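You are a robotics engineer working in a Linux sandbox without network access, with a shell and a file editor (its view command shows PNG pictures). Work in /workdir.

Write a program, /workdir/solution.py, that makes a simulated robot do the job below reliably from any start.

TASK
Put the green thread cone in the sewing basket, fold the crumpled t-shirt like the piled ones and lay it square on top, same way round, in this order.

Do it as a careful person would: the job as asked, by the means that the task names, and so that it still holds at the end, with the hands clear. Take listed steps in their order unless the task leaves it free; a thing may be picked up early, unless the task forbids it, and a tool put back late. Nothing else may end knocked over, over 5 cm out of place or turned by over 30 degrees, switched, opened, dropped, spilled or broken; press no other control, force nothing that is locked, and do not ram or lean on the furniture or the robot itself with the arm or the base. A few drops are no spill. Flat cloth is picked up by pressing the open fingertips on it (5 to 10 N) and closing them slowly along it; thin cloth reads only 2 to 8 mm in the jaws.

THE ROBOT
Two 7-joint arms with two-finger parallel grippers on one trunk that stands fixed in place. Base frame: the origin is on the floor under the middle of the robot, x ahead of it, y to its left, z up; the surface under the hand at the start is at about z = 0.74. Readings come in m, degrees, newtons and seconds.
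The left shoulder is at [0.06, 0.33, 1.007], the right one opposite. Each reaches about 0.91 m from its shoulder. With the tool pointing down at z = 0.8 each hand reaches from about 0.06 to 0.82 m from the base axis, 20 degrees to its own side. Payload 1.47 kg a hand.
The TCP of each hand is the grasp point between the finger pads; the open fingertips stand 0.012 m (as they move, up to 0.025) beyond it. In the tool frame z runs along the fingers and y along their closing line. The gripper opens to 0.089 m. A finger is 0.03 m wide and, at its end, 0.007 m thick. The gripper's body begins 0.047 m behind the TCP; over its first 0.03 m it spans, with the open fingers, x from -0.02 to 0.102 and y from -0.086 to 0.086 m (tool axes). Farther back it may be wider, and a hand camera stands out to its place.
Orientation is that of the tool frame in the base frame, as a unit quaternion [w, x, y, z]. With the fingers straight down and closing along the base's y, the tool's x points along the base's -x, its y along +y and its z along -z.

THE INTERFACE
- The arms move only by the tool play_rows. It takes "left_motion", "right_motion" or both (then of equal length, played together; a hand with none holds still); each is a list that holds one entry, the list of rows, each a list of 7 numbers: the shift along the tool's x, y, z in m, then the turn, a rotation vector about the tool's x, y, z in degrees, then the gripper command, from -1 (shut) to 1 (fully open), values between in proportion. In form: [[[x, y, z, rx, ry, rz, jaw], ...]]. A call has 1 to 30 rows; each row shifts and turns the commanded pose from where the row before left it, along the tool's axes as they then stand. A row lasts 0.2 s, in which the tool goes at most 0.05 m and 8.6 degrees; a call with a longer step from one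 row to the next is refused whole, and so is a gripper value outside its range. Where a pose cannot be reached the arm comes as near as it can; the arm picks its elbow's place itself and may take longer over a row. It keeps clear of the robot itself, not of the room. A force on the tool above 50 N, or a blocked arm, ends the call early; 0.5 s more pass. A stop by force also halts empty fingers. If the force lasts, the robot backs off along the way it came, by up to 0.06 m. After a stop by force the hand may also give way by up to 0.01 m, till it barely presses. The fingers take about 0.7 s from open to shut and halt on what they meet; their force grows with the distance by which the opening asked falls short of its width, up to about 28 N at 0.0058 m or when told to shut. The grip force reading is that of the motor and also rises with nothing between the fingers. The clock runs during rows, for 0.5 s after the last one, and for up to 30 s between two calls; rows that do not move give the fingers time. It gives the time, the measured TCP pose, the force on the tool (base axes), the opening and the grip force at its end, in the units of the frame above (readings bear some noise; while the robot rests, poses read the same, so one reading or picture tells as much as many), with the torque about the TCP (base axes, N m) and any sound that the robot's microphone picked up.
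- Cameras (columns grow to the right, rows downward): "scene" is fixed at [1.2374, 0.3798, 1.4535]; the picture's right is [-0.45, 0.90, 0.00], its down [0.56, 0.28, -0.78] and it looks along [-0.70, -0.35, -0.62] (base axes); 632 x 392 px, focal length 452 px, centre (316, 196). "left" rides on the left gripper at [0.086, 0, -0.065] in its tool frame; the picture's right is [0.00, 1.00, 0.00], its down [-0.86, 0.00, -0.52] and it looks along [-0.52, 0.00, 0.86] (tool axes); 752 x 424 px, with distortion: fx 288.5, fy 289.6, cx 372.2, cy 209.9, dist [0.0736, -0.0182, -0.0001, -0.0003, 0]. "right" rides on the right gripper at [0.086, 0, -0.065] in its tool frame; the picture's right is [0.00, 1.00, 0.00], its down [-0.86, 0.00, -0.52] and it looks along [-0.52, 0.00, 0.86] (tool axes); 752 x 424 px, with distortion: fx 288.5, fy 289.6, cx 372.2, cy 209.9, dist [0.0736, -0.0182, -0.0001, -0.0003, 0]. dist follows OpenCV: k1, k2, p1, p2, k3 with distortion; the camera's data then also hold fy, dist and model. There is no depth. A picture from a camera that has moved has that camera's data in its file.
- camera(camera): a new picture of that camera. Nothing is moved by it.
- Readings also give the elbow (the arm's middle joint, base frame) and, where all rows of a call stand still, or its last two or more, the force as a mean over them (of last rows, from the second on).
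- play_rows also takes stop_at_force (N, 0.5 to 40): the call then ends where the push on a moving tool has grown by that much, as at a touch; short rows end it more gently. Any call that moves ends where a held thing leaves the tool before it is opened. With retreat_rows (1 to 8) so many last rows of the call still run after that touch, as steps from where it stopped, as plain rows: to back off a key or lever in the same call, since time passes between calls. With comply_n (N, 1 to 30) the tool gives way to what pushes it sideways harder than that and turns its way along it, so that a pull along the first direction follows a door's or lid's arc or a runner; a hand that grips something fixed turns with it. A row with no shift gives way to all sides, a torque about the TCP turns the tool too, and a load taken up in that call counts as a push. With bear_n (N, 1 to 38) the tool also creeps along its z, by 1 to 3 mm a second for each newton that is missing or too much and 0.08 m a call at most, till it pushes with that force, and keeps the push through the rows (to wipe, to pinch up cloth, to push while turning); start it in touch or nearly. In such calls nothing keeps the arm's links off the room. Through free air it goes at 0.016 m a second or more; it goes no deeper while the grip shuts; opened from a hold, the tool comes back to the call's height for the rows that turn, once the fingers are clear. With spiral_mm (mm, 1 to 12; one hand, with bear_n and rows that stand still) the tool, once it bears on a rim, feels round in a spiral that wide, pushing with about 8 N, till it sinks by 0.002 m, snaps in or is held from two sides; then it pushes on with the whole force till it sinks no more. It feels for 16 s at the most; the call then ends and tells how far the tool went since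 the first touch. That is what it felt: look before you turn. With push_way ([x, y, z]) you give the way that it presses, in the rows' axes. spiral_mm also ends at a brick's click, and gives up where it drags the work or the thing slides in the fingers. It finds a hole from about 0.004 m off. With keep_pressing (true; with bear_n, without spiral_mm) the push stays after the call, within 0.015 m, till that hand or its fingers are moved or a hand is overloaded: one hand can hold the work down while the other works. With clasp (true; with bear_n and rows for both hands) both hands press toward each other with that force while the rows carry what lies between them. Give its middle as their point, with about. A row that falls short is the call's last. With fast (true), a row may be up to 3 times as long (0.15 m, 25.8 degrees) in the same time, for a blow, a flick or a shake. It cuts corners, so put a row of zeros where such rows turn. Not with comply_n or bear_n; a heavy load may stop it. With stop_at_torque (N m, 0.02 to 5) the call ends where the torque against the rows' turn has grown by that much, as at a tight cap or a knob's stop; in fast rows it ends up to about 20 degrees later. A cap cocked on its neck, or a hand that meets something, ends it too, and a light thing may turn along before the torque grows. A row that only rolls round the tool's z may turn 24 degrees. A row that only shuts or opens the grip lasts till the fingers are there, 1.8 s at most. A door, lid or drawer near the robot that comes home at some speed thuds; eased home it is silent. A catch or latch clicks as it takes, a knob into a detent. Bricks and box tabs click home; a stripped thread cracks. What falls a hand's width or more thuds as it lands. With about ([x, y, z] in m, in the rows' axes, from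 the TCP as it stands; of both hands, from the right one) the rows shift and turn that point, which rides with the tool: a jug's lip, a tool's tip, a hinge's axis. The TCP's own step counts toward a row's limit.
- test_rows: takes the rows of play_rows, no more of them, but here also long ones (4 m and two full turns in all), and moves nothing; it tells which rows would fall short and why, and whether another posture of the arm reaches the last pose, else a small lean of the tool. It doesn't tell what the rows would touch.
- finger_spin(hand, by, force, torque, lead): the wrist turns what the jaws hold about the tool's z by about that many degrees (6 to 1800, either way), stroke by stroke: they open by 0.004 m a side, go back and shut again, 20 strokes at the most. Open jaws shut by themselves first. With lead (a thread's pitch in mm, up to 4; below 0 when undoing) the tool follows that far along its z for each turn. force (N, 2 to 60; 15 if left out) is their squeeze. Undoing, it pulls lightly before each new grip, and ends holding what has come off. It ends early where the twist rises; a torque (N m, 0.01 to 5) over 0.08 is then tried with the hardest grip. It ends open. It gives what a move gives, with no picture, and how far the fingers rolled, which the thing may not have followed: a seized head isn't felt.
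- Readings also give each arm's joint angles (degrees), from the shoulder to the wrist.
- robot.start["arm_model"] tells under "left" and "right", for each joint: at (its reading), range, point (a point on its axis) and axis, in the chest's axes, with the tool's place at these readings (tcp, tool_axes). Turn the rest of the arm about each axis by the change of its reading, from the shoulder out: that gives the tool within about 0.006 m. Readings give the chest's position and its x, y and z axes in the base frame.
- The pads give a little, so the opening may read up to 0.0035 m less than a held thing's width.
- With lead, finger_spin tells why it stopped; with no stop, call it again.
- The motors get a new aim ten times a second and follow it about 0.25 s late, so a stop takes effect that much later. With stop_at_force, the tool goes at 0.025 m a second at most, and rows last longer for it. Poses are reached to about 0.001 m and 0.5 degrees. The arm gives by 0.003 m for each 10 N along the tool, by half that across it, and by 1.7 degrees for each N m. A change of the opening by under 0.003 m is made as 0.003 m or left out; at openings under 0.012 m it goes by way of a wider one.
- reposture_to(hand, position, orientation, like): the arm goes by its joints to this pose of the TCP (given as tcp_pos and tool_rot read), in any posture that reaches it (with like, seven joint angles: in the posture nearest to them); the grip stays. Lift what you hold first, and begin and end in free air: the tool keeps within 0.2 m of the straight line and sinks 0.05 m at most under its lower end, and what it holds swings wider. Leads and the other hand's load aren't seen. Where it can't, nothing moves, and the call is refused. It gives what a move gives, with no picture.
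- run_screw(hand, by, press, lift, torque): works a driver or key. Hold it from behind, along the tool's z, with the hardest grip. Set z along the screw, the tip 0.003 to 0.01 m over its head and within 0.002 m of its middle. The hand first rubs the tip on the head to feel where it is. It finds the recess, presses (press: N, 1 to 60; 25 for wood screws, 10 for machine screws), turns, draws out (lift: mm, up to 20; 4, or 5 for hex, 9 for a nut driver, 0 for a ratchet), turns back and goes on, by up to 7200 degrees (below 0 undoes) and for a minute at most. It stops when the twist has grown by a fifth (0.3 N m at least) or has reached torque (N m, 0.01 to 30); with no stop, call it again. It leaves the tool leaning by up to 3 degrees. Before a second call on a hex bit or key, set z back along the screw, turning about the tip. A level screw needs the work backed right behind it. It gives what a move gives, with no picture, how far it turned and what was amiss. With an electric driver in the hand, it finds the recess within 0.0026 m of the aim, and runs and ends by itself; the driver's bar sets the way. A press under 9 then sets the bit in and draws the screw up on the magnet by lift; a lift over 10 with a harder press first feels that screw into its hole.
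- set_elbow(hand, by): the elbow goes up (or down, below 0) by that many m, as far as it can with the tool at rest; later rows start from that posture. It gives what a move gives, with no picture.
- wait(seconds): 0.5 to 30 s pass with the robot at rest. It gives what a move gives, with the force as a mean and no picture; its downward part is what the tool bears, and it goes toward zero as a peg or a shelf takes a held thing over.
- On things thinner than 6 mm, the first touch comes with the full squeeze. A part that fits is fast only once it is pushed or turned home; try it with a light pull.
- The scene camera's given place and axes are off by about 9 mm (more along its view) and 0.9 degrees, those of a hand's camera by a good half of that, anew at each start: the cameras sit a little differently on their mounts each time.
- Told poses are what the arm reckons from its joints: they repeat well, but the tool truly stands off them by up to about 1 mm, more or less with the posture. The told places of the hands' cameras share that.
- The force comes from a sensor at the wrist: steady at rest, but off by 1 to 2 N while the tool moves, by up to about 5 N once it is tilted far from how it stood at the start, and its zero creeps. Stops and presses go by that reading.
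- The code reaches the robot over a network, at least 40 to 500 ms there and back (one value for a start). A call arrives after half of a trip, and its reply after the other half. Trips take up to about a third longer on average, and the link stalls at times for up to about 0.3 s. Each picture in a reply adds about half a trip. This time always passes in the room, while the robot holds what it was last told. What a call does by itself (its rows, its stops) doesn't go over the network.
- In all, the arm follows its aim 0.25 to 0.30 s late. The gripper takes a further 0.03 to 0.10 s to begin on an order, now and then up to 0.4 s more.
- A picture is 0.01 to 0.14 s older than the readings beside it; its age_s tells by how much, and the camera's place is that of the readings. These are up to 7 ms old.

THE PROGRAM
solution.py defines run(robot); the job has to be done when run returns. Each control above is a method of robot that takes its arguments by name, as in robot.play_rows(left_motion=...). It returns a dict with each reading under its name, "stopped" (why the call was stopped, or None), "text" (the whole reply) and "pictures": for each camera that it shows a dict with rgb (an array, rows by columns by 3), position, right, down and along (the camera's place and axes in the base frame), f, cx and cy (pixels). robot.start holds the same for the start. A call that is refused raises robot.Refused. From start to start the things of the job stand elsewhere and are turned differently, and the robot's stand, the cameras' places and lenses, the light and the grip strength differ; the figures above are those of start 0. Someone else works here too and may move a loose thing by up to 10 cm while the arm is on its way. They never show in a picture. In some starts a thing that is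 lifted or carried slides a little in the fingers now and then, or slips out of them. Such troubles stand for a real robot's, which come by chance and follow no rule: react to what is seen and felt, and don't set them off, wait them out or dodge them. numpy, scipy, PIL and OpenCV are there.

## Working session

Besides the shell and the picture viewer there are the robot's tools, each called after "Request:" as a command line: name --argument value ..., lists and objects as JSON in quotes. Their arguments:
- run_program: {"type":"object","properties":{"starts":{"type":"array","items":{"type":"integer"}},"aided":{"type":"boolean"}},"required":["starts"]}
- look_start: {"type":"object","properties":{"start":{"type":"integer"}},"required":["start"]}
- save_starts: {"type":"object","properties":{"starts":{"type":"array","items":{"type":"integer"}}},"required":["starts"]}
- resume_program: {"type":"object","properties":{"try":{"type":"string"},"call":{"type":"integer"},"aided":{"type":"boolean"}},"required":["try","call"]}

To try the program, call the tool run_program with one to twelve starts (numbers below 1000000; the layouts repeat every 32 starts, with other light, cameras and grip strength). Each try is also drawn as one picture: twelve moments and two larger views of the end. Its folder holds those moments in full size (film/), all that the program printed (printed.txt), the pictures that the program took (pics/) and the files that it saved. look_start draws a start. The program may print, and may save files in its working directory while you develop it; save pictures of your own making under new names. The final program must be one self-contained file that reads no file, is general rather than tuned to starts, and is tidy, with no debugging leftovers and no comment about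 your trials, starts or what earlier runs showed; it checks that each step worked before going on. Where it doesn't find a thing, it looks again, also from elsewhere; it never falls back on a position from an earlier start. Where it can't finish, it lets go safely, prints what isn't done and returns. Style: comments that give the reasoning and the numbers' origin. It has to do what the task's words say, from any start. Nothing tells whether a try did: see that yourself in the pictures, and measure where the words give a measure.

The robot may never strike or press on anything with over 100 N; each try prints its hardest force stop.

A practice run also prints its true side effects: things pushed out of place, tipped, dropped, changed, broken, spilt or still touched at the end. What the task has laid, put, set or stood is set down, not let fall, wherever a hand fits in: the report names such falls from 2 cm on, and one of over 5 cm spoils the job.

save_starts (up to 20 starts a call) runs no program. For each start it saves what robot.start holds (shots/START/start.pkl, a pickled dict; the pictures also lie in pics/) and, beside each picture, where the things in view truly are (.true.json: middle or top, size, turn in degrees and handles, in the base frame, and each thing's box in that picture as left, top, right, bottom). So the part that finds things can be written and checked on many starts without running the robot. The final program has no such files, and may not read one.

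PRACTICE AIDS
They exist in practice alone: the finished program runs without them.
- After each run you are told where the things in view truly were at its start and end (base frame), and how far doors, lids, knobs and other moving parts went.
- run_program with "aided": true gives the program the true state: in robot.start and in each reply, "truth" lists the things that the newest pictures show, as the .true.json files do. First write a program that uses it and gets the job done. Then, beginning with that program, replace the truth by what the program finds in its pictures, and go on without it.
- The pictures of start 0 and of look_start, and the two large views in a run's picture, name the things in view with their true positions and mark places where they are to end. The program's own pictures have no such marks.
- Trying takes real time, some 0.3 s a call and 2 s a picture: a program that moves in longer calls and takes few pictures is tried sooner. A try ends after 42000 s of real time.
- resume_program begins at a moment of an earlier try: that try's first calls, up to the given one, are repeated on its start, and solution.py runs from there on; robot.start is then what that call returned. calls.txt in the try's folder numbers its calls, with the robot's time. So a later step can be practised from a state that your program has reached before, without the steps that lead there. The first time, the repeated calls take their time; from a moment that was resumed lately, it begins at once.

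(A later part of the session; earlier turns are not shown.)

```bash
cd /workdir; cat src/b_*.py
```

```text
# -------------------------------------------------------------------- seeing

CELL = 0.002          # side of a cell in the maps of the table; about a pixel from 0.55 m up
ORIGIN = np.array([0.08, -1.05])
SHAPE = (560, 1050)   # cells along x and along y: everything that the arms can get near

# Hue (degrees), least saturation and least brightness (of 255). In pictures
# under all lights the shirts had hue 31-45 and saturation over 165, the table
# saturation under 90.
YELLOW, BLUE, GREEN, RED = (28, 56, 128, 45), (192, 225, 95, 50), (95, 165, 80, 22), (-15, 22, 125, 110)


def to_cell(xy):
    """OpenCV's (column, row) of a place in the maps."""
    return ((np.asarray(xy) - ORIGIN) / CELL)[..., ::-1]


def to_place(cell):
    return np.asarray(cell, float)[..., ::-1] * CELL + ORIGIN


def filled(*polygons):
    mask = np.zeros(SHAPE, np.uint8)
    for polygon in polygons:
        cv2.fillPoly(mask, [np.round(to_cell(polygon) * 8).astype(np.int32)], 1, shift=3)
    return mask > 0


def morph(mask, operation, radius):
    size = 2 * int(round(radius / CELL)) + 1
    disc = cv2.getStructuringElement(cv2.MORPH_ELLIPSE, (size, size))
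    return cv2.morphologyEx(mask.astype(np.uint8), operation, disc) > 0


def outlines(mask, least_area):
    """Outer outlines in the base frame, the largest first, each running anticlockwise seen from above."""
    found = cv2.findContours(mask.astype(np.uint8), cv2.RETR_EXTERNAL, cv2.CHAIN_APPROX_NONE)[0]
    found = [to_place(c[:, 0]) for c in found if cv2.contourArea(c) * CELL ** 2 >= least_area]
    found = [c if cv2.contourArea(c.astype(np.float32), True) > 0 else c[::-1] for c in found]
    return sorted(found, key=area, reverse=True)


def area(polygon):
    return cv2.contourArea(np.asarray(polygon, np.float32))


def middle(polygon):
    m = cv2.moments(np.asarray(polygon, np.float32))
    return np.array([m["m10"], m["m01"]]) / m["m00"]


def depth_in(polygon, xy):
    """Distance from a place to the polygon's edge; below zero outside."""
    return cv2.pointPolygonTest(np.asarray(polygon, np.float32), (float(xy[0]), float(xy[1])), True)


def box_around(polygon):
    """Middle, way of the long side, length and width of the smallest box round a polygon."""
    centre, (a, b), angle = cv2.minAreaRect(np.asarray(polygon, np.float32) * 1000)
    way = direction(angle if a >= b else angle + 90)
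    return np.array(centre) / 1000, way, max(a, b) / 1000, min(a, b) / 1000


def rectangle(centre, way, length, width):
    return np.array([centre + i * way * length / 2 + j * perp(way) * width / 2
                     for i, j in ((1, 1), (-1, 1), (-1, -1), (1, -1))])


def coloured(rgb, colour):
    low, high, saturation, brightness = colour
    hsv = cv2.cvtColor(rgb, cv2.COLOR_RGB2HSV_FULL)
    hue = (hsv[..., 0] * (360 / 256) - low) % 360
    return (hue <= high - low) & (hsv[..., 1] >= saturation) & (hsv[..., 2] >= brightness)


class View:
    """A picture with its camera. fix is the camera's shift and turn on its mount, in its own axes."""

    def __init__(self, picture, fix=np.zeros(6)):
        self.picture = picture
        self.rgb = cv2.GaussianBlur(np.ascontiguousarray(picture["rgb"]), (0, 0), 0.7)
        self.K = np.array([[picture["f"], 0, picture["cx"]], [0, picture.get("fy", picture["f"]), picture["cy"]],
                           [0, 0, 1.0]])
        self.lens = np.array(picture.get("dist", np.zeros(5)), float)
        self.mount(fix)

    def mount(self, fix):
        told = np.array([self.picture[k] for k in ("right", "down", "along")], float).T
        self.position = np.array(self.picture["position"], float) + told @ fix[:3]
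        self.axes = told @ cv2.Rodrigues(np.array(fix[3:], float))[0]

    def pixels(self, points):
        local = (np.asarray(points, float) - self.position) @ self.axes
        ahead = local[..., 2]
        x, y = (local[..., i] / np.maximum(ahead, 1e-3) for i in (0, 1))
        r2 = x * x + y * y
        k1, k2, p1, p2, k3 = self.lens
        gain = 1 + r2 * (k1 + r2 * (k2 + r2 * k3))
        u = self.K[0, 0] * (x * gain + 2 * p1 * x * y + p2 * (r2 + 2 * x * x)) + self.K[0, 2]
        v = self.K[1, 1] * (y * gain + p1 * (r2 + 2 * y * y) + 2 * p2 * x * y) + self.K[1, 2]
        # Far outside the picture the lens formula folds back on itself.
        return np.where((r2 < 3.0)[..., None], np.stack([u, v], -1), -1000.0)

    def rays(self, pixels):
        flat = cv2.undistortPoints(np.asarray(pixels, float).reshape(-1, 1, 2), self.K, self.lens)[:, 0]
        return np.c_[flat, np.ones(len(flat))] @ self.axes.T

    def places(self, pixels, z):
        """Where the pixels' rays meet the level z."""
        rays = self.rays(pixels)
        return self.position[:2] + rays[:, :2] * ((z - self.position[2]) / np.minimum(rays[:, 2:], -1e-3))

    def map(self, z):
        """The picture laid on the level z, black where the camera doesn't see."""
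        rows, columns = np.mgrid[:SHAPE[0], :SHAPE[1]]
        points = np.stack([rows * CELL + ORIGIN[0], columns * CELL + ORIGIN[1], np.full(SHAPE, z)], -1)
        return cv2.remap(self.rgb, self.pixels(points).astype(np.float32), None, cv2.INTER_LINEAR)

    def shows(self, outline, z):
        """Whether an outline is whole: it runs neither along the picture's border nor along a black finger."""
        u, v = self.pixels(np.c_[outline, np.full(len(outline), z)]).T
        rows, columns = self.rgb.shape[:2]
        if u.min() < 5 or v.min() < 5 or u.max() > columns - 6 or v.max() > rows - 6:
            return False
        black = cv2.dilate((self.rgb.max(2) < 45).astype(np.uint8), np.ones((11, 11)))
        return (black[v.astype(int), u.astype(int)] * (v > 0.6 * rows)).sum() < 6

    def blobs(self, colour, least):
        """The pixels of each patch of a colour."""
        count, labels, stats, _ = cv2.connectedComponentsWithStats(coloured(self.rgb, colour).astype(np.uint8))
        return [np.argwhere(labels == k)[:, ::-1].astype(float) for k in range(1, count) if stats[k, 4] >= least]

    def spot(self, colour, near, within):
        """The middle pixel of the largest patch of a colour within so many m of a point, or None."""
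        aim = self.pixels(near)
        reach = within * self.K[0, 0] / dist(near, self.position)
        close = [b for b in self.blobs(colour, 8) if dist(b.mean(0), aim) < reach]
        return max(close, key=len).mean(0) if close else None


def near_edge(rgb, xy):
    """The x of the table's near edge: going from a place toward the robot, where the pale, smooth top ends."""
    column, row = to_cell(xy).astype(int)
    band = np.ascontiguousarray(rgb[:row, column - 150:column + 150])
    hsv = cv2.cvtColor(band, cv2.COLOR_RGB2HSV_FULL)
    pale = (hsv[..., 1] < 110) & (hsv[..., 2] > 70)
    level = np.median(hsv[-60:, :, 2][pale[-60:]])
    top = pale & (hsv[..., 2] > 0.78 * level)
    for colour in (YELLOW, BLUE, GREEN):
        top |= coloured(band, colour)
    off = np.nonzero(top.mean(1) < 0.45)[0]
    return ORIGIN[0] + CELL * (off[-1] if len(off) else 0)


def patches(rgb, colour, least_area):
    """Outlines of a colour in a map; specks are dropped, and seams and shadows closed."""
    mask = morph(coloured(rgb, colour), cv2.MORPH_CLOSE, 0.004)
    return outlines(morph(mask, cv2.MORPH_OPEN, 0.004), least_area)


def mark_on(rgb, outline, colour, least):
    """The middle of what is printed in a colour within an outline, if it has so many cells."""
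    cells = np.argwhere(coloured(rgb, colour) & morph(filled(outline), cv2.MORPH_DILATE, 0.01))
    return to_place(np.median(cells, 0)[::-1]) if len(cells) >= least else None


def words_on(rgb, outline):
    """The middle of the lettering. Its thin green strokes blur into the yellow: they are just the greenest cells."""
    cells = np.argwhere(morph(filled(outline), cv2.MORPH_ERODE, 0.014)
                        & (cv2.cvtColor(rgb, cv2.COLOR_RGB2HSV_FULL)[..., 1] > 110))
    red, green, _ = rgb[tuple(cells.T)].T + 1.0
    return to_place(np.median(cells[np.argsort(green / red)[-100:]], 0)[::-1])
```

```bash
cd /workdir; cat src/c_*.py src/d_*.py
```

```text
# ----------------------------------------------------------------- the shirt

# The flat shirt as the hand camera measures it, in m from the middle of the hem
# (up the shirt, across it): hem corner, armpit, the cuff's two corners, neck.
HEM, ARMPIT, CUFF, SLEEVE, NECK = np.array([(0.0, 0.153), (0.251, 0.155), (0.234, 0.189), (0.309, 0.236),
                                            (0.426, 0.055)])
LENGTH = NECK[0]
FLOWER = np.array([0.304, 0.0])
PATTERN = np.array([p * (1, -1) for p in (HEM, ARMPIT, CUFF, SLEEVE, NECK)] + [NECK, SLEEVE, CUFF, ARMPIT, HEM])


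def sampled(polygon, step):
    """Evenly spaced points round an anticlockwise polygon, and their outward normals."""
    closed = np.vstack([polygon, polygon[:1]])
    run = np.r_[0, np.cumsum(np.linalg.norm(np.diff(closed, axis=0), axis=1))]
    at = np.arange(step / 2, run[-1], step)
    points = np.stack([np.interp(at, run, closed[:, i]) for i in (0, 1)], 1)
    along = np.roll(points, -1, 0) - np.roll(points, 1, 0)
    along /= np.maximum(np.linalg.norm(along, axis=1, keepdims=True), 1e-9)
    return points, along[:, ::-1] * (1, -1)


class Frame:
    """Places on the table by their distance from an origin, along a way and to its left."""

    def __init__(self, origin, angle):
        self.origin, self.angle = np.array(origin, float), wrap(angle)
        self.up = direction(angle)
        self.left = perp(self.up)

    def turned(self, local):
        return np.asarray(local, float) @ np.array([self.up, self.left])

    def place(self, local):
        return self.origin + self.turned(local)

    def local(self, xy):
        return (np.asarray(xy, float) - self.origin) @ np.array([self.up, self.left]).T


class Corner:
    """A corner of the cloth's outline. share is the part of a disc round it that is cloth: 1/4 at a right angle."""

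    def __init__(self, xy, inward, share):
        self.xy, self.inward, self.share = xy, inward, share
        self.held = xy + 0.014 * inward       # half a finger's width in: the middle of a pinch on it


class Cloth:
    """The shirt as it lies: its outline and, if it shows, the red dot of its print."""

    def __init__(self, outline, dot):
        self.outline, self.dot = outline, dot
        self.points, self.normals = sampled(gaussian_filter1d(outline, 1.5, axis=0, mode="wrap"), 0.004)
        self.inside = to_place(np.argwhere(filled(outline)[::2, ::2])[:, ::-1] * 2)
        radius = 0.03
        near = cKDTree(self.inside).query_ball_point(self.points, radius)
        self.shares = np.array([len(n) for n in near]) * (2 * CELL) ** 2 / (np.pi * radius ** 2)
        self.inwards = np.array([unit(self.inside[n].mean(0) - p) for n, p in zip(near, self.points)])

    def corner(self, way, near=None, within=np.inf):
        """The corner that stands out farthest along a way, within a distance of a place; or None."""
        merit = self.points @ unit(way) - 0.15 * self.shares
        if near is not None:
            merit[np.linalg.norm(self.points - near, axis=1) > within] = -np.inf
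        i = np.argmax(merit)
        if np.isinf(merit[i]) or (near is not None and self.shares[i] > 0.44):
            return None
        return self.corner_at(i)

    def extremes(self):
        """The two corners farthest apart, and the one that lies farthest from the line between them."""
        apart = np.linalg.norm(self.points[:, None] - self.points[None], axis=2)
        a, b = self.points[list(np.unravel_index(np.argmax(apart), apart.shape))]
        aside = max((self.corner(side * perp(b - a)) for side in (1, -1)), key=lambda c: abs((c.xy - a) @ perp(b - a)))
        return self.corner(a - b), self.corner(b - a), aside

    def corner_at(self, i):
        return Corner(self.points[i], self.inwards[i], self.shares[i])

    def sharpest(self):
        """Corners on all sides, the sharpest first: a heap's sharp corners are true ones, its round ones folds."""
        return sorted((self.corner(direction(angle)) for angle in range(0, 360, 45)), key=lambda corner: corner.share)

    def sleeves(self):
        """Likely tips of sleeves, the surest first. An armpit makes a notch, with the sleeve on its short side."""
        points, count = self.points, len(self.points)
        hull = np.sort(cv2.convexHull(points.astype(np.float32), returnPoints=False)[:, 0])
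        found = []
        for first, last in zip(hull, np.r_[hull[1:], hull[0] + count]):
            bay = points[np.arange(first, last + 1) % count]
            depths = (bay - bay[0]) @ perp(unit(bay[-1] - bay[0]))
            notch = bay[np.argmax(depths)]
            end, onward = min((first, -1), (last, 1), key=lambda e: dist(points[e[0] % count], notch))
            if depths.max() > 0.02 and dist(points[end % count], notch) < 0.13:
                # The corner beside the notch may be the cuff's lower one; the tip is sharper and up to 0.11 m on.
                near = (end + onward * np.arange(-3, 28)) % count
                tip = near[np.argmin(self.shares[near] + 0.0008 * np.arange(len(near)))]
                found.append((depths.max(), notch, self.corner_at(tip)))
        return [(notch, tip) for _, notch, tip in sorted(found, key=lambda sleeve: -sleeve[0])]


class Band:
    """Folded cloth between two long edges that run about along a frame.

    Its own frame starts in the middle of the end behind. bulge is how far any cloth stands out beside the edges."""

    def __init__(self, cloth, frame):
        local, facing = frame.local(cloth.points), cloth.normals @ frame.left
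        low, high = local[:, 0].min(), local[:, 0].max()
        inner = (local[:, 0] > low + 0.02) & (local[:, 0] < high - 0.04)
        edges = [local[inner & (side * facing > 0.7)] for side in (1, -1)]
        if min(map(len, edges)) < 15:
            raise Trouble("the folded shirt has no straight edges")
        left, right = (np.polyfit(*edge.T, 1) for edge in edges)
        slope, offset = (left + right) / 2
        frame = Frame(frame.place((low, offset + slope * low)), frame.angle + np.degrees(np.arctan(slope)))
        local = frame.local(cloth.points)
        end = np.median(local[(local[:, 0] < 0.04) & (abs(local[:, 1]) < 0.065), 0])
        self.frame = Frame(frame.place((end, 0)), frame.angle)
        self.length, self.width = local[:, 0].max() - end, np.polyval(left - right, (low + high) / 2)
        self.bulge = abs(local[:, 1]).max() - self.width / 2
        self.centre = self.frame.place((self.length / 2, 0))


class Fit:
    """The flat pattern laid over the cloth so that as much of its edge as possible runs along the cloth's."""

    STEP = 0.008
    points, normals = sampled(PATTERN, STEP)

    def __init__(self, cloth, guess=None):
        self.cloth = cloth
        # An edge point counts as near only if it also faces the same way.
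        self.tree = cKDTree(np.c_[cloth.points, 0.015 * cloth.normals])
        self.frame = max((self.refined(frame) for frame in ([guess] if guess else self.guesses())), key=self.score)
        self.on_edge = self.nearest(self.frame)[0] < 0.011

    def guesses(self):
        """Each pair of like-facing edge points votes for a place of the pattern, at each of 72 angles."""
        centre = np.array([0.55 * LENGTH, 0.0])
        low = middle(self.cloth.outline) - 0.3
        votes = []
        for angle in range(0, 360, 5):
            frame = Frame((0, 0), angle)
            i, j = np.nonzero(frame.turned(self.normals) @ self.cloth.normals.T > 0.94)
            cells = (self.cloth.points[j] - frame.turned(self.points - centre)[i] - low) / 0.01
            count = np.histogram2d(*cells.T, bins=60, range=[(0, 60)] * 2)[0].astype(np.float32)
            count = cv2.GaussianBlur(count, (0, 0), 0.8)
            peaks = np.argwhere((count == cv2.dilate(count, np.ones((5, 5)))) & (count > 0.6 * count.max()))
            votes += [(count[tuple(p)], low + 0.01 * (p + 0.5) - frame.turned(centre), angle) for p in peaks]
        votes.sort(key=lambda vote: -vote[0])
        return [Frame(origin, angle) for _, origin, angle in votes[:60]]

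    def nearest(self, frame):
        return self.tree.query(np.c_[frame.place(self.points), 0.015 * frame.turned(self.normals)])

    def refined(self, frame):
        for reach in (0.016, 0.013, 0.010, 0.008, 0.008):
            apart, j = self.nearest(frame)
            weight = 1 / (1 + (apart / reach) ** 4)
            arm, normal = frame.turned(self.points), frame.turned(self.normals)
            A = np.c_[normal, arm[:, 0] * normal[:, 1] - arm[:, 1] * normal[:, 0]]
            miss = ((self.cloth.points[j] - frame.origin - arm) * normal).sum(1)
            step = np.linalg.solve(A.T @ (A * weight[:, None]) + np.diag([0.5, 0.5, 0.02]), A.T @ (miss * weight))
            frame = Frame(frame.origin + step[:2], frame.angle + np.degrees(step[2]))
        return frame

    def area_outside(self, frame):
        """Cloth more than 0.01 m outside of the pattern, in square metres."""
        local = frame.local(self.cloth.inside[::4])
        apart, j = cKDTree(self.points).query(local)
        out = (apart > 0.01) & (((local - self.points[j]) * self.normals[j]).sum(1) > 0)
        return out.sum() * 4 * (2 * CELL) ** 2

    def shows_print(self, frame):
        return self.cloth.dot is not None and dist(self.cloth.dot, frame.place(FLOWER)) < 0.03

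    def score(self, frame):
        edge = (1 / (1 + (self.nearest(frame)[0] / 0.01) ** 4)).sum() * self.STEP
        return edge - 15 * self.area_outside(frame) + 0.15 * self.shows_print(frame)

    def share(self, where):
        """The part of the pattern's edge, where a condition on (up, across) holds, that was found."""
        return self.on_edge[where(*self.points.T)].mean()

    def face_up(self):
        """Whether the front is on top; None if the chest is not spread out enough to tell."""
        chest = self.frame.place([FLOWER + (0.06, 0.0), FLOWER + (0.0, 0.05), FLOWER - (0.0, 0.05)])
        if min(depth_in(self.cloth.outline, p) for p in chest) < 0.0:
            return None
        return True if self.shows_print(self.frame) else False if self.cloth.dot is None else None

    def hem_corner(self, side):
        return self.cloth.corner(self.frame.turned((-1, side)), self.frame.place(HEM * (1, side)), 0.05)

    def sleeve_tip(self, side):
        return self.cloth.corner(self.frame.turned((0.35, side)), self.frame.place(SLEEVE * (1, side)), 0.07)

    def outermost(self, side):
        """The tip of a sleeve, or of what shows of it if it is tucked in."""
        up, across = self.frame.local(self.cloth.points).T
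        merit = np.where((up > 0.29) & (up < 0.345), side * across + 0.35 * up, -np.inf)
        return self.cloth.corner_at(np.argmax(merit))

    def side_edge(self, side, low, high):
        """How far out the cloth's edge lies on one side, at each of its points between two lengths from the hem."""
        up, across = self.frame.local(self.cloth.points).T
        return side * across[(up > low) & (up < high) & (side * across > 0.03)
                             & (side * self.cloth.normals @ self.frame.left > 0.5)]

    def side_share(self, side, low, high):
        return self.share(lambda up, across: (up > low) & (up < high) & (side * across > 0.05))

    def shows_hem(self):
        """Folded front to back, the shirt has a straight end of the same width, but no sleeves stand out."""
        return (self.share(lambda up, across: up < 0.002) > 0.7 and np.ptp(self.cloth.points @ self.frame.left) > 0.36
                and min(self.side_share(side, 0.002, 0.1) for side in (1, -1)) > 0.7)

    def shows_sleeves(self):
        """One sleeve and its shoulder in full are enough to tell where the other one's tip is."""
        return self.score(self.frame) > 0.55 and (
            max(self.side_share(side, CUFF[0], LENGTH) for side in (1, -1)) > 0.55 or self.shows_hem())


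# ------------------------------------------------------------- the workplace

BASKET_HEIGHT, CONE_HEIGHT = 0.05, 0.086      # as the cameras measure them
# The ray, in the tool's axes, through the middle of that part of a hand camera's
# picture which the open fingers leave free (rows 0 to 268), and the camera's place.
FREE_RAY, CAMERA = unit((-0.325, 0.0, 0.98)), np.array([0.086, 0.0, -0.065])


def nearer_hand(xy):
    return "left" if xy[1] > 0.1 else "right"


class Pile:
    """The folded shirts. Their frame lies in the middle, and points to the collar."""

    def __init__(self, frame, length, width, dot):
        self.frame, self.length, self.width, self.dot = frame, length, width, dot
        self.centre, self.outline = frame.origin, rectangle(frame.origin, frame.up, length, width)

    def moved(self, frame):
        return Pile(frame, self.length, self.width, frame.place(self.frame.local(self.dot)))


class Bench:
    """Knows where things are, and moves the hands among them."""

    def __init__(self, robot):
        self.arms = Arms(robot)
        self.fix = {hand: np.zeros(6) for hand in HANDS}
        self.table = 0.74                     # from the robot's description
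        self.pile_level = self.table + 0.035  # of the pile's print, until the camera has measured it
        self.pile = self.basket = None
        self.edge = 0.3
        self.centre = np.array([0.55, 0.0])   # of the free room between basket and pile

    @property
    def pile_top(self):
        """The pile's rounded edges and its collar stand a little higher than its print."""
        return self.pile_level + 0.008

    # ---- moving

    def obstacles(self):
        """Outlines with the height of their tops."""
        found = [(self.pile.outline, self.pile_top)] if self.pile else []
        if self.basket is not None:
            found += [(self.basket, self.table + BASKET_HEIGHT),
                      (rectangle(middle(self.basket), direction(0), 0.07, 0.07), self.table + CONE_HEIGHT + 0.01)]
        return found

    def clear(self, s):
        """Whether the hand keeps off table, pile and basket in this pose."""
        points = hand_points(s)
        if points[8:, 2].min() < self.table + 0.02:
            return False
        for outline, top in self.obstacles():
            for i, p in enumerate(points):
                # Fingertips may press on a top; the rest of the hand stays over it. Outlines are good to 0.008 m.
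                if p[2] < top + (-0.005 if i < 4 else 0.002) and depth_in(outline, p) > -0.008:
                    return False
        return True

    def rest(self, hand):
        """A pose beside the work, out of the other arm's way and out of its camera's."""
        y = SIDE[hand] * max(0.3, SIDE[hand] * self.centre[1] + 0.37)
        return pose((0.42, y), self.table + 0.3, 180.0 + 25 * SIDE[hand], gap=OPEN)

    def go_alone(self, hand, goal):
        """Take one hand to a pose, and the other to rest: farther out than usual if the first needs the room."""
        other, busy = OTHER[hand], arm_balls(hand, goal)
        aside = self.rest(other)
        for _ in range(4):
            if gap_between(busy, arm_balls(other, aside)) < 0.08:
< truncated lines 301-328 >
...if "left" in goals and arms.reading["left_joint angles"][0] > 40 and azimuth("left", goals["left"]) > -20:
            # Drawn straight back from across the table, the left arm would put its elbow out, where a wall may be.
            arms.move(left=[self.raised("left", arms.at["left"], 0.2)])
            arms.reset("left", self.rest("left"))
        for attempt in range(2):
            for paths in self.routes(goals):
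                if arms.feasible(**paths):
                    arms.move(**paths)
                    for hand, goal in goals.items():
                        if goal[Z] > self.table + 0.22:
                            arms.untwist(hand)
                    return
            if attempt == 0:
                # Long moves can wind an arm up; it is unwound at its resting place.
                arms.move(**{h: [self.raised(h, arms.at[h])] for h in goals})
                for hand in HANDS:
                    if not arms.holds(hand):
                        arms.reset(hand, self.rest(hand))
        raise Trouble("no way for the %s hand" % " and the ".join(goals))

    def grips(self, hand, xy, way, gap, z=None, slack=45):
        """Poses that pinch at xy, closing along way or up to slack degrees off it, each with a cost; the best first.

        The hand leans only about its closing line, so that both fingertips touch."""
        found = []
        for twist in range(-slack, slack + 1, 15):
            for yaw in yaws_closing_along(hand, xy, direction(heading(way) + twist)):
                for lean in (-20, -10, 0, 10, 20, 30, 40):
                    camera = -direction(yaw)
                    s = pose(xy + camera * 0.012 * np.clip(lean / 20, -1, 1), 0.0, yaw, lean * camera, gap)
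                    s[Z] = (self.table if z is None else z) + 0.001 + 0.8 * finger_drop(s)
                    cost = abs(twist) + 0.8 * abs(lean) + 0.15 * yaw_strain(hand, s) - 8 * SIDE[hand] * camera[1]
                    if reachable(hand, s) and yaw_strain(hand, s) < 150:
                        found.append((cost, s))
        return [(cost, s) for cost, s in sorted(found, key=lambda option: option[0]) if self.clear(s)]

    def edge_grips(self, hand, xy, inward, gap, slack):
        """Grips on an edge, as cost and [open pose, shut pose].

        The inner finger stays where it presses, and the outer one sweeps the edge up to it."""
        found = []
        for cost, grip in self.grips(hand, xy, inward, gap, slack=slack):
            closing = axes(grip)[:2, 1]
            opened = changed(grip, xy=grip[XY] - closing * np.sign(closing @ inward) * (gap / 2 - 0.002))
            if self.clear(opened):
                found.append((cost, [opened, changed(grip, gap=0.0)]))
        return found

    def pair(self, xy, height, half, yaws, lean, angle=0.0):
        """Poses for both hands, either side of a place. Close together, they lean apart to make room."""
        across = direction(angle + 90)
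        found = {}
        for hand in HANDS:
            out = SIDE[hand] * across
            s = within_reach(hand, pose(xy + half * out, self.table + height, yaws[hand] + angle,
                                        lean * direction(angle) - (10 if half < 0.13 else 3) * out))
            plain = 180.0 + azimuth(hand, s)
            s[YAW] = np.clip(s[YAW], plain - 140, plain + 140)
            while not self.clear(s):
                s[Z] += 0.005
            found[hand] = s
        return found

    def through(self, *stations, **options):
        """Move both hands through pairs of poses."""
        return self.arms.move(**{hand: [poses[hand] for poses in stations] for hand in HANDS}, **options)

    def best_pair(self, options):
        """Of each hand's paths, listed with their costs, the cheapest two that leave the arms room; or None."""
        left, right = ([(cost, path, [arm_balls(hand, s) for s in path]) for cost, path in options[hand][:50]]
                       for hand in HANDS)
        for a, b in sorted(itertools.product(left, right), key=lambda pair: pair[0][0] + pair[1][0]):
            if all(gap_between(*balls) > 0.022 for balls in zip(a[2], b[2])):
                return a[0] + b[0], {"left": a[1], "right": b[1]}
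        return None

    def press(self, **goals):
        """Lower hands the last bit on to the cloth; one that meets a thick layer stays on top of it."""
        arms = self.arms
        while goals and arms.move(touch=12.0, **{h: [s] for h, s in goals.items()}):
            del goals[max(goals, key=lambda h: arms.force(h)[2])]

    def pinch(self, grips, ends=None):
        """Press the open fingertips on the cloth and shut them; with ends, the hands slide there as they shut.

        Returns whether they all got hold."""
        arms = self.arms
        self.go(**{h: changed(s, z=s[Z] + 0.02) for h, s in grips.items()})
        self.press(**grips)
        paths = {}
        for hand in grips:
            s = arms.at[hand]
            shift = ends[hand][XY] - grips[hand][XY] if ends else np.zeros(2)
            paths[hand] = [changed(s, xy=s[XY] + shift * k, gap=s[GAP] * (1 - k)) for k in (0.25, 0.5, 0.75, 1, 1)]
        arms.move(**{h: path if ends else path[-1:] for h, path in paths.items()})
        return all(arms.holds(hand) for hand in grips)

    def pinch_edge(self, paths):
        """Pinch with both hands by the first two poses of their paths. After a miss they let go, and False is returned."""
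        if self.pinch({h: path[0] for h, path in paths.items()}, {h: path[1] for h, path in paths.items()}):
            return True
        self.release(*HANDS)
        return False

    def release(self, *hands, gap=0.03):
        """Open a little and draw the fingers straight out of the cloth."""
        paths = {}
        for hand in hands:
            s = changed(self.arms.at[hand], gap=gap)
            out = within_reach(hand, backed(s, 0.05))
            paths[hand] = [s, out, within_reach(hand, changed(out, z=out[Z] + 0.06))]
        self.arms.move(step=0.03, **paths)

    def let_go(self):
        """After a mishap: put down what the hands hold, and take them to their resting places."""
        arms = self.arms
        for hand in HANDS:
            try:
                if arms.holds(hand):
                    s = arms.at[hand]
                    xy = np.clip(s[XY], self.centre - (0.1, 0.1), self.centre + (0.02, 0.1))
                    if s[Z] > self.table + 0.06:
                        arms.move(**{hand: [within_reach(hand, changed(s, xy=xy, z=self.table + 0.13, lean=(0, 0)))]})
                        arms.move(touch=5.0, **{hand: [changed(arms.at[hand], z=self.table + 0.02)]})
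                s = changed(arms.at[hand], gap=max(arms.width(hand) + 0.02, 0.03))
                s[GAP] = min(s[GAP], OPEN)
                arms.move(**{hand: [s, s, within_reach(hand, changed(s, z=max(s[Z], self.table + 0.15)))]})
                arms.reset(hand, self.rest(hand))
            except Trouble:
                continue

    # ---- looking

    def view(self, hand):
        return View(self.arms.picture(hand), self.fix[hand])

    def look_pose(self, hand, xy, distance):
        """A pose that has a place in the middle of the camera's free view, as near straight down as the arm reaches."""
        out = unit(xy - SHOULDER[hand][:2])
        for extra in (0, 4, -4, 8, -8, 12, -12, 16, -16, 20, -20, 25, -25, 30, -30, 40):
            s = pose((0, 0), 0, 180.0, np.array([18.0, 0.0]) + extra * out, OPEN)
            s[:3] = np.r_[xy, self.table] - axes(s) @ (distance * FREE_RAY + CAMERA - (0, 0, TIP))
            if SPAN_MIN + 0.05 < span(hand, s) < SPAN_MAX - 0.02:
                return s
        raise Trouble("the %s camera can't be brought over a place" % hand)

    def look(self, hand, xy, distance=0.6):
        goal = self.look_pose(hand, np.asarray(xy), distance)
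        if self.arms.holds(OTHER[hand]):
            self.go(**{hand: goal})
        else:
            self.go_alone(hand, goal)
        return self.view(hand)

    def see_basket(self, view):
        """Update the basket's outline, if the picture shows all of it: its rim is a full rectangle."""
        for outline in patches(view.map(self.table + BASKET_HEIGHT), BLUE, 0.012):
            centre, way, length, width = box_around(outline)
            if 0.16 < length < 0.24 and 0.12 < width < 0.2 and view.shows(outline, self.table + BASKET_HEIGHT):
                self.basket = rectangle(centre, way, length, width)
                return True
        return False

    def see_pile(self, view):
        """Update the pile: a yellow rectangle with the print's red dot in its middle and green words under that."""
        rgb = view.map(self.pile_level)
        for outline in patches(rgb, YELLOW, 0.03):
            centre, way, length, width = box_around(outline)
            dot = mark_on(rgb, outline, RED, 15)
            if (dot is not None and dist(dot, centre) < 0.04 and length < 0.3
                    and area(outline) > 0.82 * length * width and view.shows(outline, self.pile_level)):
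                words = words_on(rgb, outline)
                if abs(way @ unit(dot - words)) < 0.7:
                    way, length, width = perp(way), width, length
                self.pile = Pile(Frame(centre, heading(way * np.sign(way @ (dot - words)))), length, width, dot)
                return True
        return False

    def cloth_in(self, view, height=0.005):
        """The largest piece of yellow on the table that is not the pile, or None."""
        z = self.table + height
        rgb = view.map(z)
        rgb[:max(0, int(to_cell((self.edge - 0.06, 0))[1]))] = 0
        corners = [np.r_[p, level] for p in self.pile.outline for level in (self.table, self.pile_top)]
        hidden = cv2.convexHull(view.places(view.pixels(corners), z).astype(np.float32))[:, 0]
        rgb[morph(filled(hidden), cv2.MORPH_DILATE, 0.004)] = 0
        near = [o for o in patches(rgb, YELLOW, 0.004) if dist(middle(o), self.centre) < 0.45]
        return Cloth(near[0], mark_on(rgb, near[0], RED, 15)) if near else None

    def look_at_cloth(self, xy=None, distance=0.64, height=0.005):
        """Look at the shirt; again, and from farther off, if a part of it is out of the picture."""
        xy = self.centre if xy is None else xy
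        for attempt in range(3):
            view = self.look("right", xy, min(distance + 0.05 * attempt, 0.72))
            cloth = self.cloth_in(view, height)
            if cloth and (attempt == 2 or view.shows(cloth.outline, self.table + height)):
                return cloth
            xy = (cloth.outline.min(0) + cloth.outline.max(0)) / 2 if cloth else self.centre - (0.1 * attempt, 0.1)
        raise Trouble("the shirt is not to be seen")

    def look_at_packet(self, frame):
        """The folded shirt as a band from its crease on, which is about where a frame is."""
        # Its rounded edges stand about 0.012 m over the table.
        packet = Band(self.look_at_cloth(frame.place((0.12, 0)), 0.45, 0.012), frame)
        if abs(packet.length - (LENGTH + SHORT) / 2) > 0.025 or abs(packet.width - self.pile.width) > 0.028 or packet.bulge > 0.018:
            raise Trouble("the folded shirt is out of shape")
        return packet

    # ---- getting to know the place

    def survey(self):
        """Find basket, pile and the table's near edge, and the free room between them."""
        arms = self.arms
        for hand in HANDS:
            arms.reset(hand, pose((0.45, 0.26 * SIDE[hand] - 0.04), self.table + 0.46, 180.0, (22, 0)))
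        for hand, see, y in (("left", self.see_basket, 0.38), ("right", self.see_pile, -0.4)):
            for place in ((0.55, y), (0.7, y), (0.4, y), (0.55, y / 2), (0.55, 1.4 * y)):
                self.go(**{hand: self.look_pose(hand, np.array(place), 0.68)})
                if see(self.view(hand)):
                    break
            else:
                raise Trouble("the %s is not to be seen" % ("basket" if hand == "left" else "pile"))
        self.centre[1] = (self.basket[:, 1].min() + self.pile.outline[:, 1].max()) / 2
        self.calibrate()
        view = self.look("right", (0.45, self.centre[1]), 0.64)
        self.edge = near_edge(view.map(self.table), (0.55, self.centre[1]))
        self.centre[0] = self.hem_line() + LENGTH / 2

    def hem_line(self):
        """The x where the flat shirt begins: on the table, and not so near that the arms are cramped."""
        return max(self.edge + 0.02, 0.34)

    def folding_place(self):
        """Where the flat shirt is to lie: clear of pile and basket, and as near the middle as that allows.

        Each side is folded by both hands, so each arm has to reach across to the other's hem corner. Before
        that, both have to hold the hem over the collar's place; high up they reach 0.87 m from the shoulder."""
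        def cost(frame):
            inside = max(depth_in(outline, p) for outline, _ in self.obstacles() for p in frame.place(Fit.points[::3]))
            stretch = max(dist(frame.place((LENGTH, SIDE[h] * HEM[1])), SHOULDER[h][:2]) for h in HANDS)
            return (6 * max(0.0, inside + 0.045) + abs(frame.origin[1]) + 0.3 * abs(frame.place(FLOWER)[1])
                    + 0.003 * abs(frame.angle) + 3 * max(0.0, stretch - 0.87))

        return min((Frame((max(self.edge + 0.02 + HEM[1] * abs(direction(angle)[1]), self.hem_line()), y), angle)
                    for angle in range(-20, 21, 5) for y in self.centre[1] + np.arange(-0.15, 0.151, 0.01)), key=cost)

    def calibrate(self):
        """Find how the right camera sits on its mount, and the pile's height, from views of the pile's red dot."""
        dot = np.r_[self.pile.dot, self.pile_level]
        facing = 180.0 + heading(dot[:2] - SHOULDER["right"][:2])
        seen = []
        for turn, height, aside in ((0, 0.36, 0.12), (-80, 0.34, 0.0), (-80, 0.13, 0.0), (0, 0.13, 0.0),
                                    (80, 0.13, 0.0), (80, 0.34, 0.0), (0, 0.36, -0.12)):
            s = pose(dot[:2] + aside * direction(facing - 90), dot[2] + height, facing + turn, gap=OPEN)
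            self.go(right=within_reach("right", s))
            view = View(self.arms.picture("right"))
            pixel = view.spot(RED, dot, 0.04)
            if pixel is not None:
                seen.append((view, pixel))

        def misses(x):
            for view, _ in seen:
                view.mount(x[:6])
            # In units of the errors to expect: half a pixel; 5 mm and 0.01 rad on the mount; 0.02 m for the dot.
            return np.r_[np.ravel([view.pixels(x[6:]) - pixel for view, pixel in seen]) / 0.5,
                         x[:3] / 0.005, x[3:6] / 0.01, (x[6:] - dot) / 0.02]

        if len(seen) >= 4:
            x = least_squares(misses, np.r_[np.zeros(6), dot], loss="soft_l1", x_scale=0.01).x
            self.fix["right"], self.pile_level = x[:6], x[8]
        self.see_pile(self.look("right", self.pile.centre, 0.45))
```

```bash
cd /workdir; sed -n 68,108p src/d_bench.py; cat src/e_*.py src/f_*.py
```

```text
        return pose((0.42, y), self.table + 0.3, 180.0 + 25 * SIDE[hand], gap=OPEN)

    def go_alone(self, hand, goal):
        """Take one hand to a pose, and the other to rest: farther out than usual if the first needs the room."""
        other, busy = OTHER[hand], arm_balls(hand, goal)
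        aside = self.rest(other)
        for _ in range(4):
            if gap_between(busy, arm_balls(other, aside)) < 0.08:
                aside[XY] += (-0.02, 0.05 * SIDE[other])
        self.go(**{hand: goal, other: aside})

    def raised(self, hand, s, height=0.15):
        return within_reach(hand, changed(s, z=max(s[Z], self.table + height)))

    def routes(self, goals):
        """Ways to the goals over the things on the table: directly or by way of rest, both at once or in turn."""
        def orders(legs):
            yield [dict(zip(legs, poses)) for poses in zip(*legs.values())]
            for hands in itertools.permutations(legs) if len(legs) == 2 else ():
                yield [{hand: s} for hand in hands for s in legs[hand]]

        at = self.arms.at
        leave = {h: [self.raised(h, at[h]), self.rest(h)] for h in goals}
        arrive = {h: [self.raised(h, s), s] for h, s in goals.items()}
        for stations in itertools.chain(orders({h: leave[h][:1] + arrive[h] for h in goals}),
                                        (a + b for a in orders(leave) for b in orders(arrive))):
            paths = {h: [at[h]] for h in goals}
            for station in stations:
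                for hand, path in paths.items():
                    path.append(station.get(hand, path[-1]))
            yield {h: path[1:] for h, path in paths.items()}

    def go(self, **goals):
        """Take empty hands to poses."""
        arms = self.arms
        if "left" in goals and arms.reading["left_joint angles"][0] > 40 and azimuth("left", goals["left"]) > -20:
            # Drawn straight back from across the table, the left arm would put its elbow out, where a wall may be.
            arms.move(left=[self.raised("left", arms.at["left"], 0.2)])
            arms.reset("left", self.rest("left"))
        for attempt in range(2):
            for paths in self.routes(goals):


# ------------------------------------------------------------------ the cone

class ConeJob:
    def __init__(self, bench):
        self.bench, self.arms = bench, bench.arms

    def see(self, view):
        """Place of the cone in a picture, and its way if it looks long from there; or None."""
        bench, z = self.bench, self.bench.table + 0.035
        for blob in sorted(view.blobs(GREEN, 40), key=len, reverse=True):
            places = view.places(blob, z)
            centre, way, length, width = box_around(places)
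            # Seen from above it is 0.048 m across, from the side 0.07 m long; walls and lettering are neither.
            if 0.025 < width < 0.075 and length < 0.17 and bench.edge - 0.03 < centre[0] < bench.edge + 0.7:
                return places.mean(0), way if length > 1.35 * width else None
        return None

    def find(self):
        """Search the table, then look straight down on the cone: only a lying one looks long from there."""
        bench = self.bench
        for shift in ((-0.08, -0.1), (0.0, 0.3), (0.0, -0.4), (0.2, 0.0), (-0.2, 0.0)):
            place = bench.centre + shift
            found = self.see(bench.look(nearer_hand(place), place, 0.66))
            for _ in range(3):
                if found is None:
                    break
                place = found[0]
                found = self.see(bench.look(nearer_hand(place), place, 0.36))
                if found and dist(found[0], place) < 0.025:
                    return found
        raise Trouble("the thread cone is not to be seen")

    def grips(self, hand, xy, way):
        """Grips round the middle of a standing cone or across a lying one, with the fingers clear of the shirt."""
        bench = self.bench
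        if way is not None:
            options = bench.grips(hand, xy, perp(way), 0.075, bench.table + 0.004, slack=0)
        else:
            options = bench.grips(hand, xy, perp(xy - SHOULDER[hand][:2]), 0.075, bench.table + 0.022, slack=90)

        def on_shirt(s):
            return self.shirt is not None and max(depth_in(self.shirt.outline, p) for p in hand_points(s)[:4]) > -0.005

        return sorted((s for _, s in options if np.linalg.norm(s[LEAN]) <= 30), key=on_shirt)

    def setting_down(self, hand, grip, xy, goal):
        """The grip carried from xy to a goal. It may turn about the vertical only, so the cone stays upright."""
        options = []
        for turn in range(-120, 121, 15):
            frame = Frame(goal, turn)
            s = changed(grip, xy=frame.place(grip[XY] - xy), yaw=grip[YAW] + turn, lean=frame.turned(grip[LEAN]))
            if all(reachable(hand, changed(s, z=s[Z] + lift)) for lift in (0.0, 0.09)) and yaw_strain(hand, s) < 140:
                options.append(s)
        return min(options, key=lambda s: yaw_strain(hand, s), default=None)

    def plan(self, xy, way):
        """Hand, grip and goal: the basket if one hand reaches both, else a free place that both hands reach."""
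        bench = self.bench
        goals = [middle(bench.basket)]
        between = [np.array([x, y]) for x in np.arange(bench.edge + 0.06, 0.62, 0.02) for y in np.arange(-0.2, 0.3, 0.02)]
        things = [outline for outline, _ in bench.obstacles()] + ([self.shirt.outline] if self.shirt else [])
        between = [p for p in between if max(depth_in(outline, p) for outline in things) < -0.055]
        goals += sorted(between, key=lambda p: max(dist(p, SHOULDER[h][:2]) for h in HANDS))[:5]
        for goal in goals:
            for hand in HANDS:
                for grip in self.grips(hand, xy, way)[:6]:
                    high = changed(grip, z=grip[Z] + 0.09)
                    if reachable(hand, high) and self.setting_down(hand, grip, xy, goal) is not None:
                        return hand, grip, goal
        raise Trouble("the thread cone is out of reach")

    def carry(self, xy, way):
        bench, arms = self.bench, self.arms
        hand, grip, goal = self.plan(xy, way)
        into_basket = depth_in(bench.basket, goal) > 0
        # 0.09 m takes the fingertips over the cone, and the cone's foot over the heap and the basket's rim.
        above = changed(grip, z=grip[Z] + 0.09)
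        bench.go_alone(hand, above)
        found = self.see(bench.view(hand))
        if found is None or dist(found[0], xy) > 0.022:
            raise Trouble("the thread cone has moved")
        arms.move(step=0.03, **{hand: [changed(grip, z=grip[Z] + 0.07)]})
        if arms.move(touch=8.0, **{hand: [grip]}):
            raise Trouble("the fingers met something on their way down")
        arms.move(**{hand: [changed(grip, gap=0.0)]})
        if arms.width(hand) < 0.015:
            raise Trouble("the hand missed the thread cone")
        down = self.setting_down(hand, changed(grip, gap=0.0), xy, goal)
        arms.move(step=0.03, **{hand: [changed(above, gap=0.0), changed(down, z=above[Z])]})
        if into_basket:
            self.follow_basket(hand, down)
            down = changed(down, xy=arms.at[hand][XY])
        if arms.width(hand) < 0.015:
            raise Trouble("the thread cone slipped out of the fingers")
        arms.move(step=0.02, **{hand: [changed(down, z=down[Z] + 0.03)]})
        arms.move(touch=3.0, **{hand: [changed(down, z=down[Z] - 0.012)]})
        loose = changed(arms.at[hand], gap=arms.width(hand) + 0.025)
        arms.move(step=0.03, **{hand: [loose] * 3 + [changed(loose, z=above[Z] + 0.01)]})

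    def follow_basket(self, hand, down):
        """From above the basket: see that it is still there, and go after it if it isn't."""
        bench, was = self.bench, middle(self.bench.basket)
        view = bench.view(hand)
        blobs = view.blobs(BLUE, 300)
        if blobs:
            seen = box_around(view.places(np.vstack(blobs), bench.table + BASKET_HEIGHT))[0]
            # The fingers hide its near part, which shifts what is seen of it by up to 0.03 m.
            if dist(seen, was) > 0.035:
                bench.basket = bench.basket + seen - was
                self.arms.move(step=0.03, **{hand: [changed(self.arms.at[hand], xy=down[XY] + seen - was)]})

    def run(self):
        bench = self.bench
        self.shirt = bench.look_at_cloth(height=0.02)
        for _ in range(8):
            try:
                xy, way = self.find()
                if depth_in(bench.basket, xy) > -0.1:
                    bench.see_basket(bench.look("left", middle(bench.basket), 0.5))
                if depth_in(bench.basket, xy) > 0.015:
                    return
                self.carry(xy, way)
            except Trouble:
                bench.let_go()
        raise Trouble("the thread cone is not in the basket")


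# ------------------------------------------------------- spreading the shirt

# For each kind of hold: how far the shirt hangs under the hands, and how far apart they can get at most.
HANG = {"corners": (0.37, 0.5), "sleeves": (0.33, 2 * SLEEVE[1]), "hem": (LENGTH, 2 * HEM[1])}


class Hold:
    """Two corners to lift the shirt by."""

    def __init__(self, kind, corners, left_first=None, sleeve=None):
        self.kind, self.corners = kind, corners
        self.left_first = left_first      # whether the first corner is meant for the left hand; None: either
        self.sleeve = sleeve              # the corner that is taken to be a sleeve's tip


class Spreader:
    """Brings the shirt to lie flat and face down, its hem toward the robot.

    Hung from any two points and trailed on to the table, it shows true corners on its free side. From those it
    gets to the sleeves' tips; hung from them it shows its hem, and hung from that it falls flat."""

    def __init__(self, bench):
        self.bench, self.arms = bench, bench.arms
        self.history = []                 # the kinds of hold so far
        self.sleeve = None                # where a sleeve's tip was last let go

    def drag_out(self, corners, level=None):
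        """Hang the shirt from one corner, so that it comes undone, and trail it across the table."""
        bench, arms = self.bench, self.arms
        options = [(30 * rank + cost, hand, grip) for rank, corner in enumerate(corners) for hand in HANDS
                   for cost, grip in bench.grips(hand, corner.held, corner.inward, 0.04, level, slack=90)]
        if not options:
            raise Trouble("no corner of the shirt is within reach")
        _, hand, grip = min(options, key=lambda option: option[0])
        side = SIDE[hand]
        bench.go_alone(hand, bench.raised(hand, grip))
        if not bench.pinch({hand: grip}):
            raise Trouble("the hand missed the cloth")
        x, y, yaw = bench.hem_line() + 0.12, bench.centre[1], 180.0 + 20 * side
        # The shirt is 0.5 m at its longest.
        path = [changed(arms.at[hand], z=arms.at[hand][Z] + 0.15),
                pose((x, y - 0.14 * side), bench.table + 0.52, yaw, (20, -25 * side)),
                pose((x, y + 0.15 * side), bench.table + 0.07, yaw, (5, -15 * side)),
                pose((x, y + 0.2 * side), bench.table + 0.025, yaw, (0, -10 * side))]
        arms.move(**{hand: [within_reach(hand, s) for s in path]})
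        bench.release(hand)
        self.sleeve = None

    def corner_pairs(self, cloth):
        """Holds for a shirt whose shape is not yet to be made out: they work toward the sleeves' tips."""
        a, b, apex = cloth.extremes()
        a, b = sorted((a, b), key=lambda corner: corner.share - 0.5 * dist(corner.xy, apex.xy))
        if self.history[-1:] != ["corners"]:
            return [Hold("corners", pair) for pair in ((a, b), (apex, a), (apex, b))]
        # Now a and b are the corners just let go. Together they would only give the same again,
        # and a notch in the taut edge between them is no armpit.
        tips = [tip for notch, tip in cloth.sleeves() if abs((notch - a.xy) @ perp(unit(b.xy - a.xy))) > 0.055]
        known = [end for end in (a, b) if self.sleeve is not None and dist(end.xy, self.sleeve) < 0.08]
        known += [tip for tip in tips if min(dist(tip.xy, end.xy) for end in (a, b)) < 0.04]
        found = [Hold("corners", (tip, end), sleeve=tip) for tip in tips if tip not in known
                 for end in known + sorted((a, b), key=lambda end: -dist(end.xy, tip.xy))]
        found += [Hold("corners", (end, apex), sleeve=end) for end in known]
        return found + [Hold("corners", (apex, end)) for end in (a, b)]

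    def holds(self, cloth, fit):
        """Ways to lift the shirt, the most promising first."""
        face_up = fit.face_up()
        # Laid face down with its hem near, the shirt has its left side (+1) in the left hand.
        left_first = None if face_up is None else not face_up
        found = []
        # A pinch keeps its bend when the cloth turns over under it, so the hem is only taken where it lies near.
        if fit.shows_hem() and abs(fit.frame.angle) < 60:
            found.append(Hold("hem", [fit.hem_corner(side) for side in (1, -1)], True))
        if fit.shows_sleeves():
            sleeves = Hold("sleeves", [fit.sleeve_tip(side) for side in (1, -1)], left_first)
            found.insert(0 if face_up or self.history[-2:] == ["hem"] * 2 else len(found), sleeves)
        if self.history[-3:] != ["corners"] * 3:
            found += [hold for hold in self.corner_pairs(cloth) if dist(*(c.xy for c in hold.corners)) > 0.22]
        return [hold for hold in found if None not in hold.corners]

    def grips_for(self, kind, left, right):
        bench, line = self.bench, unit(left.xy - right.xy)
        if line[1] < -0.25:               # the arms would cross
            return None
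        options = {}
        for hand, corner in (("left", left), ("right", right)):
            if kind == "hem":
                # Closing along the hem wraps the side seam, and so holds both front and back.
                grips = bench.grips(hand, corner.xy - 0.014 * SIDE[hand] * line - 0.002 * perp(line), line, 0.045, slack=30)
            else:
                grips = bench.grips(hand, corner.held, corner.inward, 0.04, slack=90)
            # The hands will turn with the line between them till that lies square to the robot.
            options[hand] = sorted(((cost + 0.4 * max(0.0, abs(s[YAW] - wrap(heading(line) - 90.0) - 180.0) - 60),
                                     [s, bench.raised(hand, s)]) for cost, s in grips),
                                   key=lambda option: option[0])
        return bench.best_pair(options)

    def take(self, hold):
        """Pinch both corners. Returns whether the first is in the left hand; None if they are out of reach."""
        options = []
        for first in (True, False):
            pair = self.grips_for(hold.kind, *(hold.corners if first else hold.corners[::-1]))
            if pair:
                options.append((hold.left_first not in (None, first), *pair, first))
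        if not options:
            return None
        _, _, paths, first = min(options, key=lambda option: option[:2])
        if not self.bench.pinch({hand: path[0] for hand, path in paths.items()}):
            raise Trouble("a hand missed the cloth")
        return first

    def lift(self):
        """Raise both hands off the table; returns half their distance and their yaws for a square lay."""
        bench, at = self.bench, self.arms.at
        line = at["left"][:3] - at["right"][:3]
        angle, half = wrap(heading(line) - 90.0), max(0.46 * np.linalg.norm(line), 0.09)
        yaws = {hand: at[hand][YAW] - angle for hand in HANDS}
        top = max(bench.table + 0.13, *(at[hand][Z] for hand in HANDS))
        stations = [{hand: within_reach(hand, changed(at[hand], xy=at[hand][XY] - 0.04 * SIDE[hand] * line[:2], z=top))
                     for hand in HANDS}]
        if abs(angle) > 45:
            # With one hand behind the other, they come side by side before they go higher.
            stations.append(bench.pair(at["right"][XY] + line[:2] / 2, 0.16, half, yaws, 0, 35 * np.sign(angle)))
        bench.through(*stations, step=0.035)
        return half, yaws

    def lay(self, kind):
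        """Hang the shirt between the hands, draw it taut, and trail it on to the table.

        Held by the hem it is trailed toward the robot, else away from it: either way the hem comes to lie near."""
        bench, arms, (drop, widest) = self.bench, self.arms, HANG[kind]
        half, yaws = self.lift()
        if kind == "hem":
            frame, first, last, lean = bench.folding_place(), drop + 0.04, 0.012, 15
            while any(far_out(h, frame.place((first, SIDE[h] * half)), bench.table + drop + 0.02) for h in HANDS):
                first -= 0.01
        else:
            frame, first, last, lean = Frame((bench.hem_line(), bench.centre[1]), 0.0), 0.01, drop + 0.025, 0

        def stage(share, height):
            return bench.pair(frame.place((first + share * (last - first), 0)), height, half, yaws, lean, frame.angle)

        high = stage(0.0, drop + 0.025)
        bench.through(stage(0.3, drop), high)
        # Slack cloth pulls with under 1 N; taut, the force rises at once.
        bench.through({h: changed(s, xy=frame.place((first, SIDE[h] * max(widest / 2, half)))) for h, s in high.items()},
                      step=0.005, touch=2.5)
        if not all(arms.holds(hand) for hand in HANDS):
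            raise Trouble("the shirt slipped out of a hand")
        half = dist(arms.at["left"][XY], arms.at["right"][XY]) / 2 - 0.004
        bench.through(stage(0.45, 0.55 * drop), stage(0.9, 0.045), stage(1.0, 0.016), step=0.035)
        bench.release(*HANDS)

    def change_hands(self):
        """Turn the shirt about: put the corners down one behind the other, and take each with the other hand."""
        bench = self.bench
        half, yaws = self.lift()
        near = bench.hem_line() + 0.03
        half = min(half, (0.72 - near) / 2)              # either hand can pinch as far out as x = 0.72 m
        side = -1.0 if bench.centre[1] > 0 else 1.0      # they go to the side nearer to the robot's middle
        end = np.array([near + half, bench.centre[1] + 0.12 * side])
        start = end - (0, 0.24 * side)
        angle = 84.0 * side
        bench.through(bench.pair(start, 0.28, half, yaws, 0, angle / 2), bench.pair(start, 0.25, half, yaws, 0, angle),
                      bench.pair(end, 0.02, half, yaws, 0, angle))
        put = {hand: self.arms.at[hand][XY].copy() for hand in HANDS}
        bench.release(*HANDS)
        cloth = bench.look_at_cloth()
        corners = [cloth.corner(put[hand] - start, put[hand], 0.06) for hand in ("right", "left")]
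        if None in corners or self.take(Hold("sleeves", corners, True)) is None:
            raise Trouble("the shirt could not be taken the other way round")

    def is_flat(self, fit):
        """Face down, at its full length, with straight sides and both shoulders out.

        The sleeves may be tucked under: with the sides folded in, they then lie folded back, as is usual."""
        length = np.ptp(fit.cloth.points @ fit.frame.up)
        shoulders = fit.frame.place([(0.35, side * 0.13) for side in (1, -1)])
        return (fit.face_up() is False and abs(fit.frame.angle) < 35 and abs(length - LENGTH) < 0.025
                and min(fit.side_share(side, 0.04, 0.2) for side in (1, -1)) > 0.7
                and min(depth_in(fit.cloth.outline, p) for p in shoulders) > 0.0)

    def step(self, cloth, fit):
        """Lift the shirt once and lay it down again; returns the kind of hold."""
        a, b, apex = cloth.extremes()
        if dist(a.xy, b.xy) < 0.28:
            self.drag_out(cloth.sharpest())
            return "drag"
        for hold in self.holds(cloth, fit):
            left_first = self.take(hold)
            if left_first is not None:
                if hold.kind == "sleeves" and hold.left_first not in (None, left_first):
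                    self.change_hands()
                self.lay(hold.kind)
                self.sleeve = hold.sleeve and self.arms.at["left" if left_first else "right"][XY]
                return hold.kind
        self.drag_out([tip for _, tip in cloth.sleeves()[:1]] + cloth.sharpest())
        return "drag"

    def run(self):
        bench = self.bench
        for _ in range(20):
            try:
                cloth = bench.look_at_cloth()
                fit = Fit(cloth)
                # Hung from its sleeves it keeps a pleat across the chest; that falls out when it hangs from the hem.
                if self.history[-1:] == ["hem"] and self.is_flat(fit):
                    return fit
                self.history.append(self.step(cloth, fit))
            except Trouble:
                self.history.append("mishap")
                bench.let_go()
        raise Trouble("the shirt could not be spread out")
```

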